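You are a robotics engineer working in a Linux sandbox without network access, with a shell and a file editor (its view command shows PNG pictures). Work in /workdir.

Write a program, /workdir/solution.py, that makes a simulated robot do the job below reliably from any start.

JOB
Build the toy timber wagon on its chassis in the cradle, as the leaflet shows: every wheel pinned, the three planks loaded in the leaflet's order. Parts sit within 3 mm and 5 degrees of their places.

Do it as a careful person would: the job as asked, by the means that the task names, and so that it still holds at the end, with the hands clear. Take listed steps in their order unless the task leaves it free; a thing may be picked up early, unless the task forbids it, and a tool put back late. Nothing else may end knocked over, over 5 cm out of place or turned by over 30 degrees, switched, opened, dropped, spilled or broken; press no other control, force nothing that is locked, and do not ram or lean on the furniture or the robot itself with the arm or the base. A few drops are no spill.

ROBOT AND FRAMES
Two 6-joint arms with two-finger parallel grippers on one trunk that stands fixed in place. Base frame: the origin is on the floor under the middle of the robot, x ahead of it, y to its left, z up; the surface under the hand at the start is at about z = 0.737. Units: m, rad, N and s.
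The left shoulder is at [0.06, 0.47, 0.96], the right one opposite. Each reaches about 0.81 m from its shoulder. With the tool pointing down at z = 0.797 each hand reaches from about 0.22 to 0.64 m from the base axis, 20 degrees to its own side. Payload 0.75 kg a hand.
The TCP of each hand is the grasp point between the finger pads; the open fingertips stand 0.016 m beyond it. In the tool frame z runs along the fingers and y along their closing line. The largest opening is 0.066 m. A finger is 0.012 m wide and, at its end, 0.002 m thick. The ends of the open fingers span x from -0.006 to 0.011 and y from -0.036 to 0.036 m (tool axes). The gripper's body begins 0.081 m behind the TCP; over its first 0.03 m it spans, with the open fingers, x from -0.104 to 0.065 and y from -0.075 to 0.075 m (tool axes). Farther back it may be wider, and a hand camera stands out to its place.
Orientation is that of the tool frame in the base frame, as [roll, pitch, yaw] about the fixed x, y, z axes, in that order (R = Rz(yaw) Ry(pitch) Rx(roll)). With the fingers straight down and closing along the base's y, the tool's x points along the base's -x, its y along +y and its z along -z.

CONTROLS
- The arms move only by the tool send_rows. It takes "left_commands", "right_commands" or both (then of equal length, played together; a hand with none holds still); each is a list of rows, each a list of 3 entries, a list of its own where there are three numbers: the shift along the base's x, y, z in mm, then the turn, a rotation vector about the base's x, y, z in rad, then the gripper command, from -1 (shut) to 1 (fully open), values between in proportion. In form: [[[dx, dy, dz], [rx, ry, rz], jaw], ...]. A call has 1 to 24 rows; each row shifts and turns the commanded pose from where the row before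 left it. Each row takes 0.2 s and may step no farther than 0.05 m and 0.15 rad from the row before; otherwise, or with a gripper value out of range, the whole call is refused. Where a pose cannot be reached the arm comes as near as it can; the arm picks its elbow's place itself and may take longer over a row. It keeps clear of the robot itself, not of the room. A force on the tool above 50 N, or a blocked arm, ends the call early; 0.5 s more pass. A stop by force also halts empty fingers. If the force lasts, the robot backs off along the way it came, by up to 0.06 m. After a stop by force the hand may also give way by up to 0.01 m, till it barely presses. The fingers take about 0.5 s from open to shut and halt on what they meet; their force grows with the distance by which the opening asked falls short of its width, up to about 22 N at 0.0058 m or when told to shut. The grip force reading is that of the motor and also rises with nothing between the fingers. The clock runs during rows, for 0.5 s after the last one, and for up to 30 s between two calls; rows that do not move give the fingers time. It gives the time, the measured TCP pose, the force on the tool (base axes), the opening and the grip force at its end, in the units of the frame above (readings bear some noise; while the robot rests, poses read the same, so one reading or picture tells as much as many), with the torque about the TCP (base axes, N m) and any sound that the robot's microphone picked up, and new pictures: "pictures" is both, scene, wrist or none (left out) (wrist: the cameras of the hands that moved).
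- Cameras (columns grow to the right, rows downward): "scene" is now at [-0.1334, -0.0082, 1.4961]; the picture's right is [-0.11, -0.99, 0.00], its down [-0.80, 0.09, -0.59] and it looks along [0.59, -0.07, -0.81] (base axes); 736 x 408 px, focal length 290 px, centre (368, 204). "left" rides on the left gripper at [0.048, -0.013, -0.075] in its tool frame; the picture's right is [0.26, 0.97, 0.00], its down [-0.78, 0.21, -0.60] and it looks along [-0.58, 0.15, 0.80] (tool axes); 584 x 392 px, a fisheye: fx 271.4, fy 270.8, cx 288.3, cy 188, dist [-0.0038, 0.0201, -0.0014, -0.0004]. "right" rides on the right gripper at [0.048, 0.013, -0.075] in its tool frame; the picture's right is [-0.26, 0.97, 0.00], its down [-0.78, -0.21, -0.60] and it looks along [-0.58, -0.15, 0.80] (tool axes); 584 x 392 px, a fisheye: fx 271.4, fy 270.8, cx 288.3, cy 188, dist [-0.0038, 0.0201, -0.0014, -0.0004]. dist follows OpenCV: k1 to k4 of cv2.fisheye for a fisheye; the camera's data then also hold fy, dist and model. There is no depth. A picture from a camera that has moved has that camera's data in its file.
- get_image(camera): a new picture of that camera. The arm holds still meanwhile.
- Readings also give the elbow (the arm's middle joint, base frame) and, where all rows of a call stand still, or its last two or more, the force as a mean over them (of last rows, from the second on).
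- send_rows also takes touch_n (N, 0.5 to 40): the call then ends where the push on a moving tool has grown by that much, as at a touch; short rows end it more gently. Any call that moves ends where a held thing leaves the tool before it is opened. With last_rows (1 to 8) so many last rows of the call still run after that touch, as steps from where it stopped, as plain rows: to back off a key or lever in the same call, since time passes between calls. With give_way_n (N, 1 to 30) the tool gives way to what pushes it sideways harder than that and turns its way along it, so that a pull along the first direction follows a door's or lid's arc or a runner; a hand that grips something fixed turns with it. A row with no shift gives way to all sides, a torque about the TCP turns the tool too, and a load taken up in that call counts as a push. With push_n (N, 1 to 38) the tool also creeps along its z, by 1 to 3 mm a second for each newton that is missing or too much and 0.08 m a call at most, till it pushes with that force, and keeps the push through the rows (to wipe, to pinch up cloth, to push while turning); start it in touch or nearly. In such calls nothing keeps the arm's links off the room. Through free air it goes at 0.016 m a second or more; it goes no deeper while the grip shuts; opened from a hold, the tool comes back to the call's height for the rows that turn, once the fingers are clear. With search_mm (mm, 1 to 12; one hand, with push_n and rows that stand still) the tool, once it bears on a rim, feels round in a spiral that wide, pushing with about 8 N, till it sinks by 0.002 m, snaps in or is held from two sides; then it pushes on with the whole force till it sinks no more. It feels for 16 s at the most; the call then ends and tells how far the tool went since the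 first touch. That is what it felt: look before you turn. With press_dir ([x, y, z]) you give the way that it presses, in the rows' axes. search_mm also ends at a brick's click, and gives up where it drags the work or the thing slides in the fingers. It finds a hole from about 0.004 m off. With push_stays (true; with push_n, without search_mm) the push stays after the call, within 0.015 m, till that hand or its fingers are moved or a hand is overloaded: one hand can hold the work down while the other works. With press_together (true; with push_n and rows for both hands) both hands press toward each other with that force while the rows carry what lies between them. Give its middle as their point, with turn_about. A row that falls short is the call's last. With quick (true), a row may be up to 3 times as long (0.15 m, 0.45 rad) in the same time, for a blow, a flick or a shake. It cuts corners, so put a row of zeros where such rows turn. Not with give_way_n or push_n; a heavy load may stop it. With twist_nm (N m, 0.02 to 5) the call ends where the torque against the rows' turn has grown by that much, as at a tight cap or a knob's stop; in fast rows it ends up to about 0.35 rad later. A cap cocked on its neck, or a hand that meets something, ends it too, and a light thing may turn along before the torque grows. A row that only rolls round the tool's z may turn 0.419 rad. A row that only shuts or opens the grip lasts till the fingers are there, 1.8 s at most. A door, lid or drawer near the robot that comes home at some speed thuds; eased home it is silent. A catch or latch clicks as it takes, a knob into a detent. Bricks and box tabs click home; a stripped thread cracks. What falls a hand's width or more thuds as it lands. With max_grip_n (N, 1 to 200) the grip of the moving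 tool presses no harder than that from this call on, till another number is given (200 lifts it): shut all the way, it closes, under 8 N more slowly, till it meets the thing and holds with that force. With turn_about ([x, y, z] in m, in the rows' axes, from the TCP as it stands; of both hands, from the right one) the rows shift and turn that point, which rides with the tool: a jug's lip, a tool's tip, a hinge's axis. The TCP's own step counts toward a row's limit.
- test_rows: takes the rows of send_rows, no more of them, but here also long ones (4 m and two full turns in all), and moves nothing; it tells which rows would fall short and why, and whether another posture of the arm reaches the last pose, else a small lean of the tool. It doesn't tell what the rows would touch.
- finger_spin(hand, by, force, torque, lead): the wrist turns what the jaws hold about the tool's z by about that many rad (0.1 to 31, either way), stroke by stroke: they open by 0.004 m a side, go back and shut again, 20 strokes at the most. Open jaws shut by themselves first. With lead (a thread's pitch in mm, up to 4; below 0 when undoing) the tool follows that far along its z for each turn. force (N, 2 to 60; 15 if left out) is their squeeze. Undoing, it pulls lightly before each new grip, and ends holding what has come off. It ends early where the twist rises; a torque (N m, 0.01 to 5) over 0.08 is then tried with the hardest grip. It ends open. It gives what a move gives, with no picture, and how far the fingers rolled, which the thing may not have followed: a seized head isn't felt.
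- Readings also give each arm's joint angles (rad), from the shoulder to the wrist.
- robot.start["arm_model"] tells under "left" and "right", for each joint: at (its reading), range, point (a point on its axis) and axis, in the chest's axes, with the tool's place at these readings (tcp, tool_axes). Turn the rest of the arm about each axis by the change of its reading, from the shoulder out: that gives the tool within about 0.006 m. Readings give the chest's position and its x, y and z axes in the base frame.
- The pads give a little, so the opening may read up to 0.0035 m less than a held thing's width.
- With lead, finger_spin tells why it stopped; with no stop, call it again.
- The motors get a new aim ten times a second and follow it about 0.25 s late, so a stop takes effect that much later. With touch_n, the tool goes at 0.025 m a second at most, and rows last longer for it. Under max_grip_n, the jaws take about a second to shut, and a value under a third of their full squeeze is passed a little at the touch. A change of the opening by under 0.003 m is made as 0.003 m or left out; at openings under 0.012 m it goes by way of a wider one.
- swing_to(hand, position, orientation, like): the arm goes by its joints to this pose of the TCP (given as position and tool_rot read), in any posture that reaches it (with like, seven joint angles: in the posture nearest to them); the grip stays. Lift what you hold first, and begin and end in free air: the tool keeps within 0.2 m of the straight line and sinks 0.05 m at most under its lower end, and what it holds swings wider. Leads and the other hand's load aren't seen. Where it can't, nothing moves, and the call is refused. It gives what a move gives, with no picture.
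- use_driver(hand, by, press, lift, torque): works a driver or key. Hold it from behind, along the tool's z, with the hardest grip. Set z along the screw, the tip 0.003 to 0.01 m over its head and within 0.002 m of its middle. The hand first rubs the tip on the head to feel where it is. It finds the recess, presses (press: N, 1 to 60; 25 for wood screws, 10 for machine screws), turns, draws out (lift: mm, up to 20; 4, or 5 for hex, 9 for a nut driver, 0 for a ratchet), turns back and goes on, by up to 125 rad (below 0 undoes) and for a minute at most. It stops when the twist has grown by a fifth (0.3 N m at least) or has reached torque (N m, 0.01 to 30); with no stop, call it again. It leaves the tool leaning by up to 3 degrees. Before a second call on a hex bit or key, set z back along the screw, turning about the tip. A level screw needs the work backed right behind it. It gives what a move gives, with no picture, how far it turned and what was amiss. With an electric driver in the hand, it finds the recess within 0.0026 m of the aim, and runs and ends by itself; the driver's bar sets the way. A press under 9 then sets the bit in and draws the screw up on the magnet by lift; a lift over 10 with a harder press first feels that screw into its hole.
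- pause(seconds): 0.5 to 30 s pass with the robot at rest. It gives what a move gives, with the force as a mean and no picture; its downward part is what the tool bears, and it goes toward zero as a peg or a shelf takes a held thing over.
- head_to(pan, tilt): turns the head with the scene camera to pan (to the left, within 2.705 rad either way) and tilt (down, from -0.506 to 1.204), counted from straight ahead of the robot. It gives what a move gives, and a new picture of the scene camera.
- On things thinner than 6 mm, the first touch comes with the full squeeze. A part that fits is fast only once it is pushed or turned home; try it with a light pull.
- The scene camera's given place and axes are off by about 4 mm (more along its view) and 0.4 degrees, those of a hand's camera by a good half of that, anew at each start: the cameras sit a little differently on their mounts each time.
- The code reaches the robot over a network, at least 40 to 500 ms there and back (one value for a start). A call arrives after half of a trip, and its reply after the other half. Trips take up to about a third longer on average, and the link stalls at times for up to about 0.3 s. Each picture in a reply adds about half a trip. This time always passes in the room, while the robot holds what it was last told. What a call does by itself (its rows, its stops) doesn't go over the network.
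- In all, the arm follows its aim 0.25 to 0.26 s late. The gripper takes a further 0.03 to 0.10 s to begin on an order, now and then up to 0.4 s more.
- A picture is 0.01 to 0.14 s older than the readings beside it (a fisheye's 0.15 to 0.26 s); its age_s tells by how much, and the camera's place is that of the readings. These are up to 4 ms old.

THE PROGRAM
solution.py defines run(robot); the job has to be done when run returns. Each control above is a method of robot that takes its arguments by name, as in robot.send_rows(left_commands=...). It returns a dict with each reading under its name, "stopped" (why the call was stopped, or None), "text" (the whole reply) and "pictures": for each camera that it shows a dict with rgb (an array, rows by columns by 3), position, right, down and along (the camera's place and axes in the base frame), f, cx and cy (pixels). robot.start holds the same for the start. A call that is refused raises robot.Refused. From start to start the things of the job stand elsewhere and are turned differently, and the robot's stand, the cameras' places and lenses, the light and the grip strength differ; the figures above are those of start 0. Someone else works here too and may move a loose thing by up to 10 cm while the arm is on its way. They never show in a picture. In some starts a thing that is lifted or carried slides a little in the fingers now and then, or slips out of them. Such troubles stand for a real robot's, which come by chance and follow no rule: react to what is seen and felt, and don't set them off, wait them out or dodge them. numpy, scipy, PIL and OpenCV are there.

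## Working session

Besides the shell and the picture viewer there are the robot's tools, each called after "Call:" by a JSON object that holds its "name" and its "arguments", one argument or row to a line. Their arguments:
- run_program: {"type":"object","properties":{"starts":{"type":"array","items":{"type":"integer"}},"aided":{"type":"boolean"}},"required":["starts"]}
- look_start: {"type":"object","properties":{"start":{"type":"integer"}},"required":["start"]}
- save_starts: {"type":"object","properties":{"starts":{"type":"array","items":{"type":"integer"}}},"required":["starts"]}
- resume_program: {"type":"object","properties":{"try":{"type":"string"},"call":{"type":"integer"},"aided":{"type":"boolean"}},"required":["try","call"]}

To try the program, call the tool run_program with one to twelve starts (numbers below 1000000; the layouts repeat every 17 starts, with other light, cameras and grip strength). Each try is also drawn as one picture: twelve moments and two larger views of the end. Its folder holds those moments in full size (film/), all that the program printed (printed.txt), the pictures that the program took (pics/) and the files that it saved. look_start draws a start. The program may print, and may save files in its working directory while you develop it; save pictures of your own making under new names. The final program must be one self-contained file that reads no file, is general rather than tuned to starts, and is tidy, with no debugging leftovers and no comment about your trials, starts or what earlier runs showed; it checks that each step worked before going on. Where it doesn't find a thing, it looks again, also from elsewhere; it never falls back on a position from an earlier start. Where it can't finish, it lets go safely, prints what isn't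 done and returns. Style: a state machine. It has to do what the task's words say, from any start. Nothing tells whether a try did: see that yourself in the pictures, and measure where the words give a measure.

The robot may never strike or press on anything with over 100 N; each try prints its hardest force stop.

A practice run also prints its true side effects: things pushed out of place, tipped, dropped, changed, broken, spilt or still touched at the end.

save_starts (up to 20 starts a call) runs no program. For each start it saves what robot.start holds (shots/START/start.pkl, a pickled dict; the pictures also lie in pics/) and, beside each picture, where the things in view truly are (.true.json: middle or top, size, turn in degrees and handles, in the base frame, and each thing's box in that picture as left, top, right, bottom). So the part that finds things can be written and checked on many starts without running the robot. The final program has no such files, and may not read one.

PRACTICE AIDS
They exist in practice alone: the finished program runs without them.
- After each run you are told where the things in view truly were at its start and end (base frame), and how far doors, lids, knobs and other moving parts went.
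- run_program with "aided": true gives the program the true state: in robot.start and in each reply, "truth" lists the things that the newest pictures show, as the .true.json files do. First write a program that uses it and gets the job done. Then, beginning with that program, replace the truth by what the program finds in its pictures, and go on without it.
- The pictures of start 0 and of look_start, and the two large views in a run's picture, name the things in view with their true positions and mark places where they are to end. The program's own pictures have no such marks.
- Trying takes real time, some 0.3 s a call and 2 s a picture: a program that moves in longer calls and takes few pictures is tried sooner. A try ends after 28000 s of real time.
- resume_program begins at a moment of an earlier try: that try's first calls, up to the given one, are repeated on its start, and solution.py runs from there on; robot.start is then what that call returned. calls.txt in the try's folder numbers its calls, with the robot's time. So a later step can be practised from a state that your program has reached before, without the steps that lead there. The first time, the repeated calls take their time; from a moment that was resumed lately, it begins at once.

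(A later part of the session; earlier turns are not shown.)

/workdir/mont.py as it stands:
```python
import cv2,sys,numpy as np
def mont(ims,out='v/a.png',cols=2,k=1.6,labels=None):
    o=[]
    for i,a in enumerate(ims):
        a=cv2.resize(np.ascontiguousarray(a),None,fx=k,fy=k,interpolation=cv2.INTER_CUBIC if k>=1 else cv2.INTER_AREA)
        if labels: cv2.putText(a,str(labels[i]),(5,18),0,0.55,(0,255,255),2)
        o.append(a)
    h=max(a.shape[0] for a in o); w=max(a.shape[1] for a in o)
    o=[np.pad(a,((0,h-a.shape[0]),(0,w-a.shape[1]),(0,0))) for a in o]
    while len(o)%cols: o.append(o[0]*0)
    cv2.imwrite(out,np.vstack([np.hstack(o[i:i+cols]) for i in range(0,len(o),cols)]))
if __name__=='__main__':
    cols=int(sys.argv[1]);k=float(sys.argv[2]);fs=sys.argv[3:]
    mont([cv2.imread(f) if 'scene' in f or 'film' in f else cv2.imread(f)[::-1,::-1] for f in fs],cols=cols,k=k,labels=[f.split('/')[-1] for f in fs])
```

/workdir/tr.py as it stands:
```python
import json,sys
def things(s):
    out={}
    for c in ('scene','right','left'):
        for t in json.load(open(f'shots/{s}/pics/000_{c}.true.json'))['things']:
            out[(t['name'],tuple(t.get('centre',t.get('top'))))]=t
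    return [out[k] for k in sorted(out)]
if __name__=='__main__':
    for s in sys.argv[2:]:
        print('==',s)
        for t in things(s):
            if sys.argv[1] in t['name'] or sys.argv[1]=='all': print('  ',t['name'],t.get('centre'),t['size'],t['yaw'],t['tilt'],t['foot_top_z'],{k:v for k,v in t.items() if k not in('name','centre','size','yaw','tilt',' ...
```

View /workdir/v/a.png

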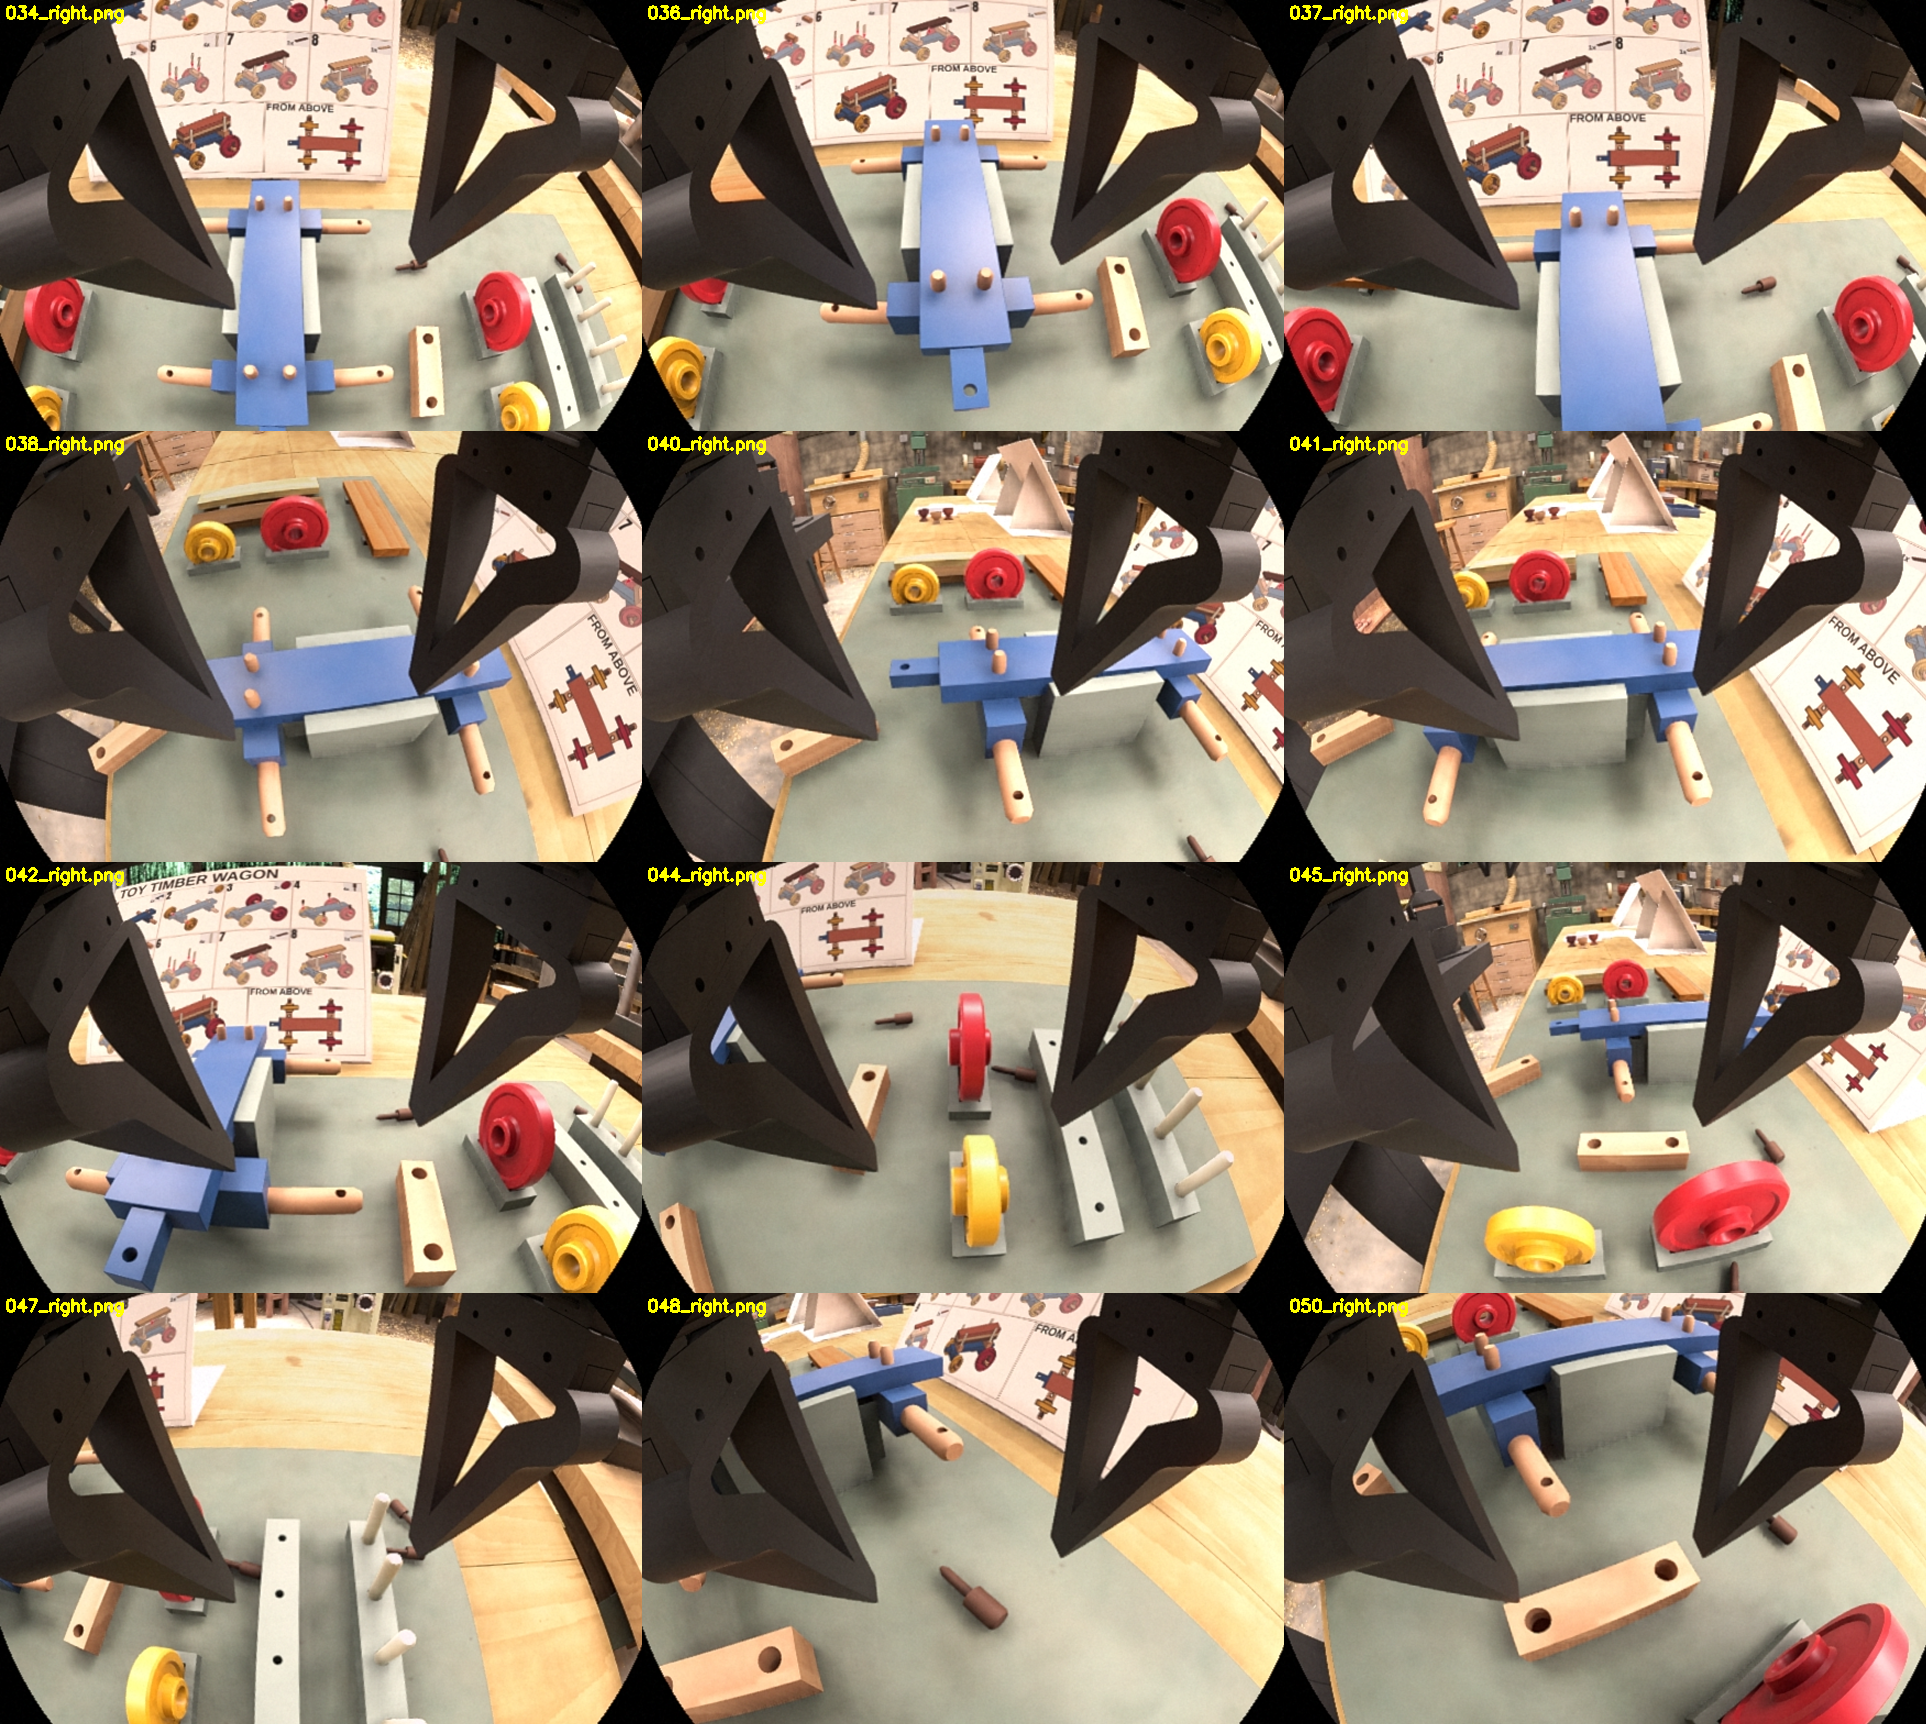

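```bash
cd /workdir; P=runs/004_start14/pics; python3 mont.py 3 1.1 $P/0{51,55,57,58}_right.png $P/06[23568]_left.png; python3 -c "
import pickle
L=pickle.load(open('runs/004_start14/log.pkl','rb'))
seen={}
for e in L:
  for t in e['rep'].get('truth',[]): seen[(t['name'],tuple(t.get('centre',[])))]=t
for k in seen:
  if not any(w in k[0] for w in ('wheel','stake','plank')): print(seen[k])
"
```

```text
{'name': 'linchpin', 'centre': [0.471, -0.281, 0.75], 'size': [0.011, 0.011, 0.036], 'yaw': -19.0, 'tilt': 90, 'foot_top_z': [0.744, 0.757]}
{'name': 'linchpin', 'centre': [0.544, -0.183, 0.75], 'size': [0.011, 0.011, 0.036], 'yaw': 6.0, 'tilt': 90, 'foot_top_z': [0.744, 0.757]}
{'name': 'linchpin', 'centre': [0.479, -0.412, 0.75], 'size': [0.011, 0.011, 0.036], 'yaw': -10.0, 'tilt': 90, 'foot_top_z': [0.744, 0.757]}
{'name': 'wagon bolster', 'centre': [0.435, -0.167, 0.755], 'size': [0.078, 0.021, 0.02], 'yaw': -11.0, 'tilt': 0, 'foot_top_z': [0.745, 0.765]}
{'name': 'wagon bolster', 'centre': [0.322, -0.044, 0.755], 'size': [0.078, 0.021, 0.02], 'yaw': -150.0, 'tilt': 0, 'foot_top_z': [0.745, 0.765]}
{'name': 'linchpin', 'centre': [0.517, -0.422, 0.75], 'size': [0.011, 0.011, 0.036], 'yaw': 116.0, 'tilt': 90, 'foot_top_z': [0.744, 0.757]}
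{'name': 'wagon chassis', 'centre': [0.495, -0.045, 0.793], 'size': [0.174, 0.229, 0.056], 'yaw': -93.0, 'tilt': 0, 'foot_top_z': [0.765, 0.821]}
{'name': 'wagon jig board', 'centre': [0.466, -0.043, 0.769], 'size': [0.84, 0.332, 0.072], 'yaw': -93.0, 'tilt': 0, 'foot_top_z': [0.733, 0.805]}
```

View /workdir/v/a.png

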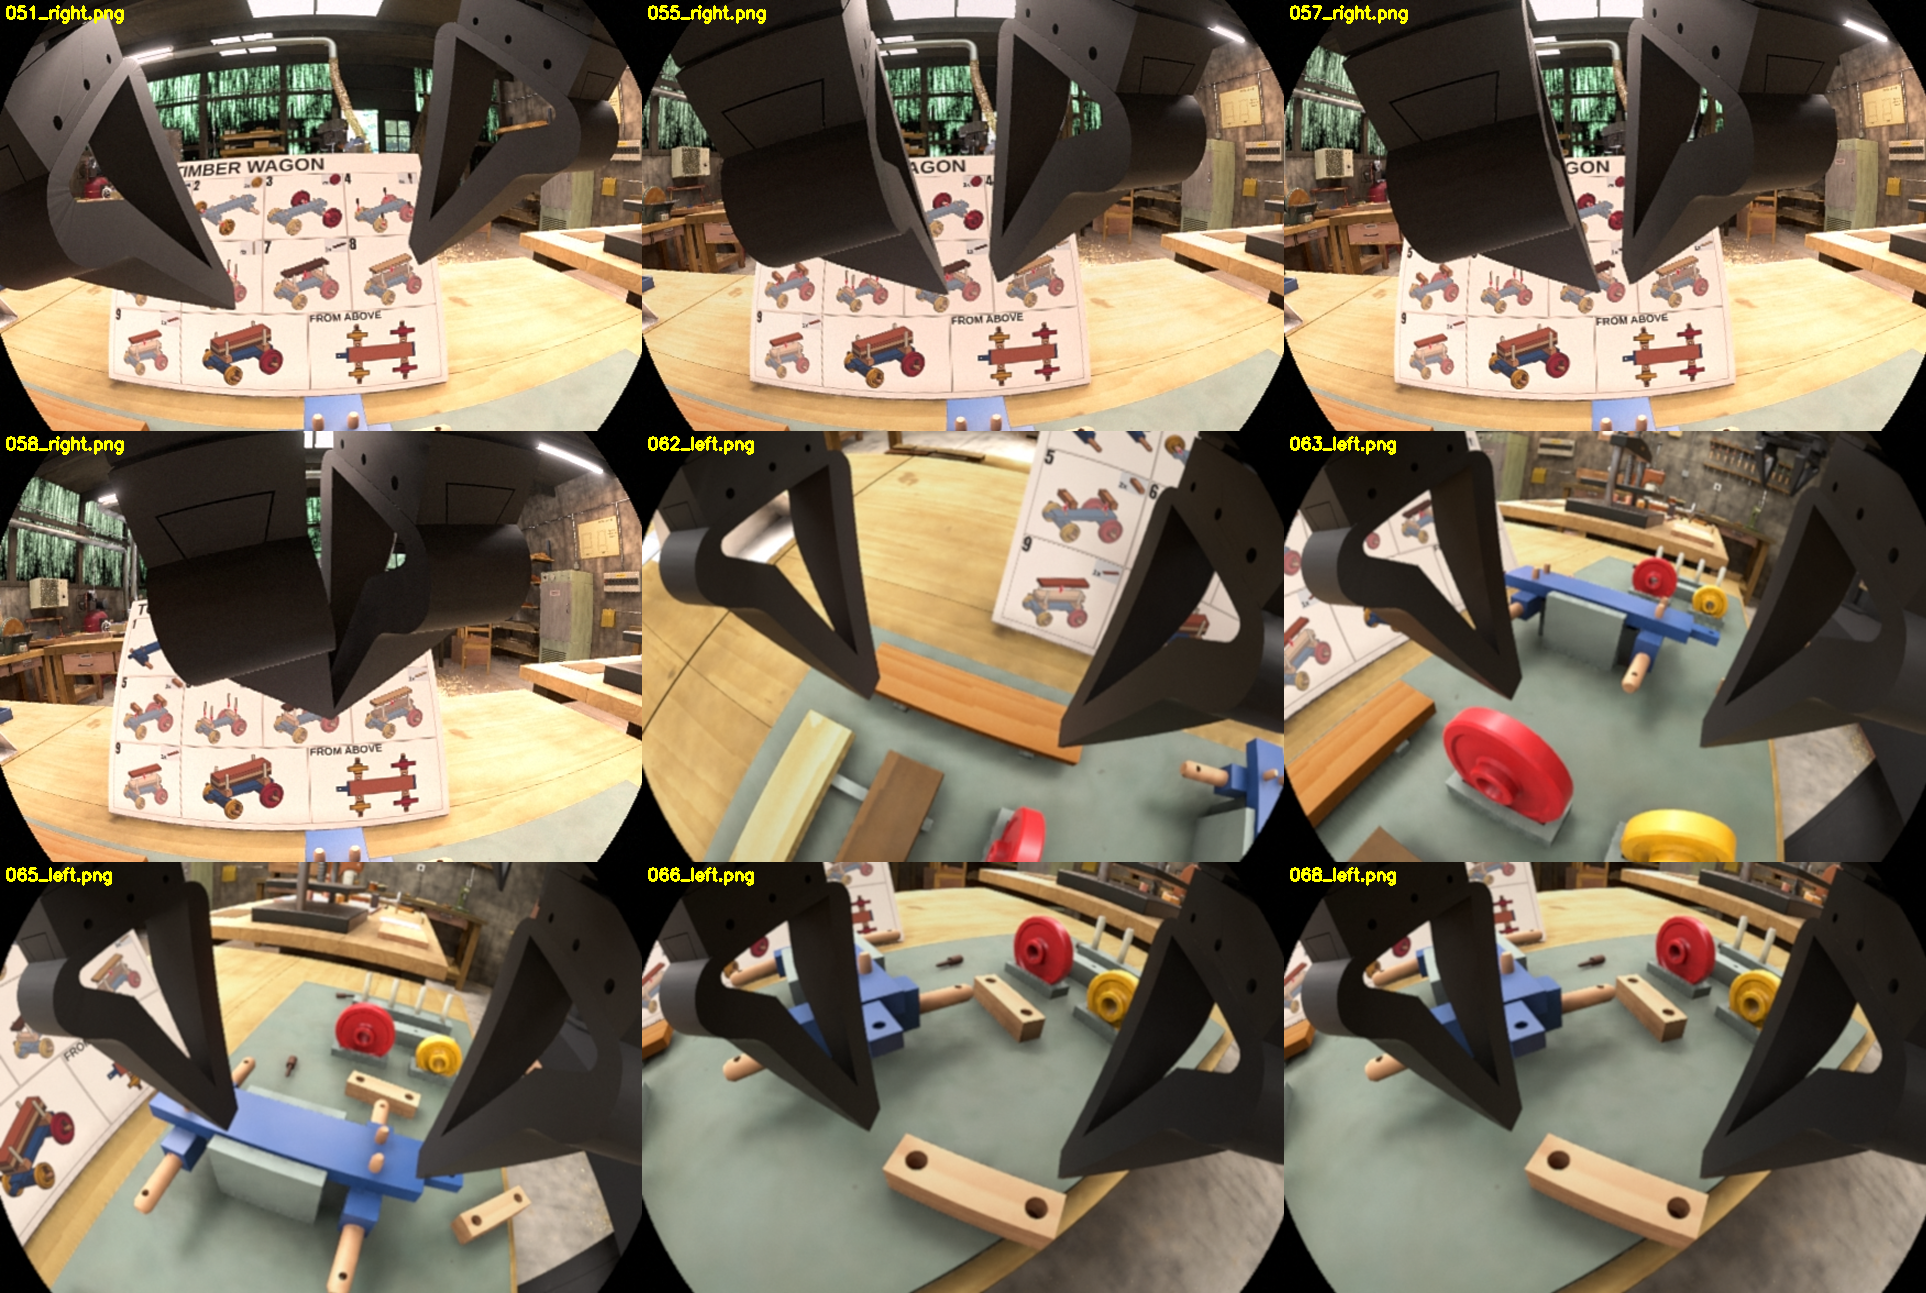

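```bash
cd /workdir; mkdir -p data; cp runs/004_start14/log.pkl data/tour14.pkl
cat > ba0.py <<'E'
import numpy as np, json
from scipy.optimize import least_squares
from scipy.spatial.transform import Rotation as Rot
np.set_printoptions(precision=2,suppress=True,linewidth=200)
def proj(c,P):
    r=np.hypot(P[...,0],P[...,1]); t=np.arctan2(r,P[...,2]); k=c['dist']
    d=t*(1+k[0]*t**2+k[1]*t**4+k[2]*t**6+k[3]*t**8)/r
    return np.stack([c['cx']+c['f']*d*P[...,0],c['cy']+c['fy']*d*P[...,1]],-1)
par=dict(dx0=-72,dx1=132,dy=22,dz=66,dzb=52,wx0=-45,wx1=105,wy=12,wz=78,hx0=-45,hx1=105,hy=78,hz0=36,hz1=44,bx=-102,by=8,bz=62,bhx=-93,ax0=-55,ax1=-35,ay=42,az=42,cx0=-15,cx1=70,cy=32,cz=62)
obs={
'036':((642,0),[('dx0,dy,dz',921,349),('dx0,-dy,dz',1008,346),('dx1,dy,dz',925,121),('dx1,-dy,dz',975,120),('wx0,wy,wz',937,274),('wx0,-wy,wz',985,272),('wx1,wy,wz',935,127),('wx1,-wy,wz',964,127),('hx0,-hy,hz0',1079,296),('hx0,hy,hz0',835,308),('hx1,hy,hz1',861,159),('hx1,-hy,hz1',1036,158),('bx,by,bz',954,409),('bx,-by,bz',989,407),('bhx,0,bz',970,389),('ax1,-ay,az',1031,277),('ax0,-ay,az',1034,311),('ax1,ay,az',889,283),('ax0,ay,az',888,317),('cx0,cy,cz',901,250),('cx0,-cy,cz',1013,246),('cx1,cy,cz',908,164),('cx1,-cy,cz',996,165),('0,-191,38',1177,240),('-100,-191,30',1217,348)]),
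'040':((642,431),[('dx0,-dy,dz',940,683),('dx0,dy,dz',941,641),('dx1,-dy,dz',1211,657),('dx1,dy,dz',1197,629),('dx0,-dy,dzb',942,702),('bx,-by,bz',890,677),('bx,by,bz',892,659),('bhx,0,bz',905,666),('wx0,-wy,wz',999,653),('wx0,wy,wz',992,631),('wx1,-wy,wz',1181,641),('hx0,-hy,hz0',1018,795),('hx1,-hy,hz1',1216,741),('cx1,-cy,cz',1162,676),('cx0,-cy,0',1042,756),('cx1,-cy,0',1137,730),('-100,191,30',915,586),('0,191,38',996,581)]),
'038':((0,431),[('wx0,wy,wz',250,657),('wx0,-wy,wz',251,695),('hx0,-hy,hz0',272,818),('hx1,-hy,hz1',486,775),('hx0,hy,hz0',260,613),('cx0,-cy,cz',304,716),('cx1,-cy,cz',442,699),('cx0,-cy,0',309,757),('cx1,-cy,0',419,739),('cx0,cy,cz',296,633),('cx1,cy,cz',409,621),('dx1,-dy,dz',511,680),('-100,191,30',209,551),('0,191,38',295,531)]),
'034':((0,0),[('dx1,dy,dz',250,181),('dx1,-dy,dz',298,181),('wx0,wy,wz',250,371),('wx0,-wy,wz',289,371),('wx1,wy,wz',259,200),('wx1,-wy,wz',288,200),('hx0,hy,hz0',169,373),('hx0,-hy,hz0',380,373),('hx1,-hy,hz1',360,222),('0,191,38',68,313),('0,-191,38',490,312)])}
cams={k:json.load(open(f'runs/004_start14/pics/{k}_right.json')) for k in obs}
o=np.array([0.4805,-0.044,0.745]);M=Rot.from_euler('z',-3.3,degrees=True).as_matrix();s=0.976
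names=list(par)
def res(x):
    p=dict(zip(names,x)); r=[]
    for i,(k,(off,L)) in enumerate(obs.items()):
        c=cams[k]; d=x[len(names)+6*i:][:6]
        R=Rot.from_rotvec(d[3:],degrees=True).as_matrix()@np.array([c['right'],c['down'],c['along']]).T; t=np.array(c['position'])+d[:3]/1000
        for e,u,v in L:
            P=o+M@np.array(eval(e,{},p))*s/1000
            r+=list(proj(c,(P-t)@R)-[583-(u-off[0])/1.1,391-(v-off[1])/1.1])
    return np.array(r)
r=least_squares(res,list(par.values())+[0]*24,loss='soft_l1')
print({n:round(float(v),1) for n,v in zip(names,r.x)}); print(r.x[len(names):].reshape(-1,6)); print(np.std(r.fun),abs(r.fun).max())
E
python3 ba0.py; python3 -c "
import cv2
from mont import mont
P='runs/004_start14/pics/'
R=lambda f:cv2.imread(P+f+'.png')[::-1,::-1]
mont([R('048_right')[60:170,190:320],R('048_right')[220:330,240:370],R('044_right')[230:370,240:370],R('044_right')[105:245,240:370],R('045_right')[252:392,170:300],R('050_right')[130:270,170:300],R('050_right')[210:350,190:320],R('063_left')[240:380,140:270]],cols=4,k=3.6)"
```

```text
{'dx0': -71.7, 'dx1': 133.9, 'dy': 22.0, 'dz': 58.9, 'dzb': 44.8, 'wx0': -36.8, 'wx1': 100.7, 'wy': 12.2, 'wz': 70.6, 'hx0': -37.3, 'hx1': 100.2, 'hy': 80.6, 'hz0': 32.0, 'hz1': 38.5, 'bx': -102.3, 'by': 8.4, 'bz': 56.4, 'bhx': -93.0, 'ax0': -52.7, 'ax1': -31.4, 'ay': 40.3, 'az': 54.5, 'cx0': -9.9, 'cx1': 72.8, 'cy': 34.3, 'cz': 57.1}
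[[ -0.57  -0.27   0.07  -2.72  -2.33   7.42]
 [  6.26  -3.02  -4.28  -2.89  -3.56   8.8 ]
 [  6.31  -1.32  -1.88  -2.61  -1.33   6.86]
 [ -0.45  -3.93 -10.88  -3.99   0.33   5.82]]
2.30885716224932 16.154882847821256
```

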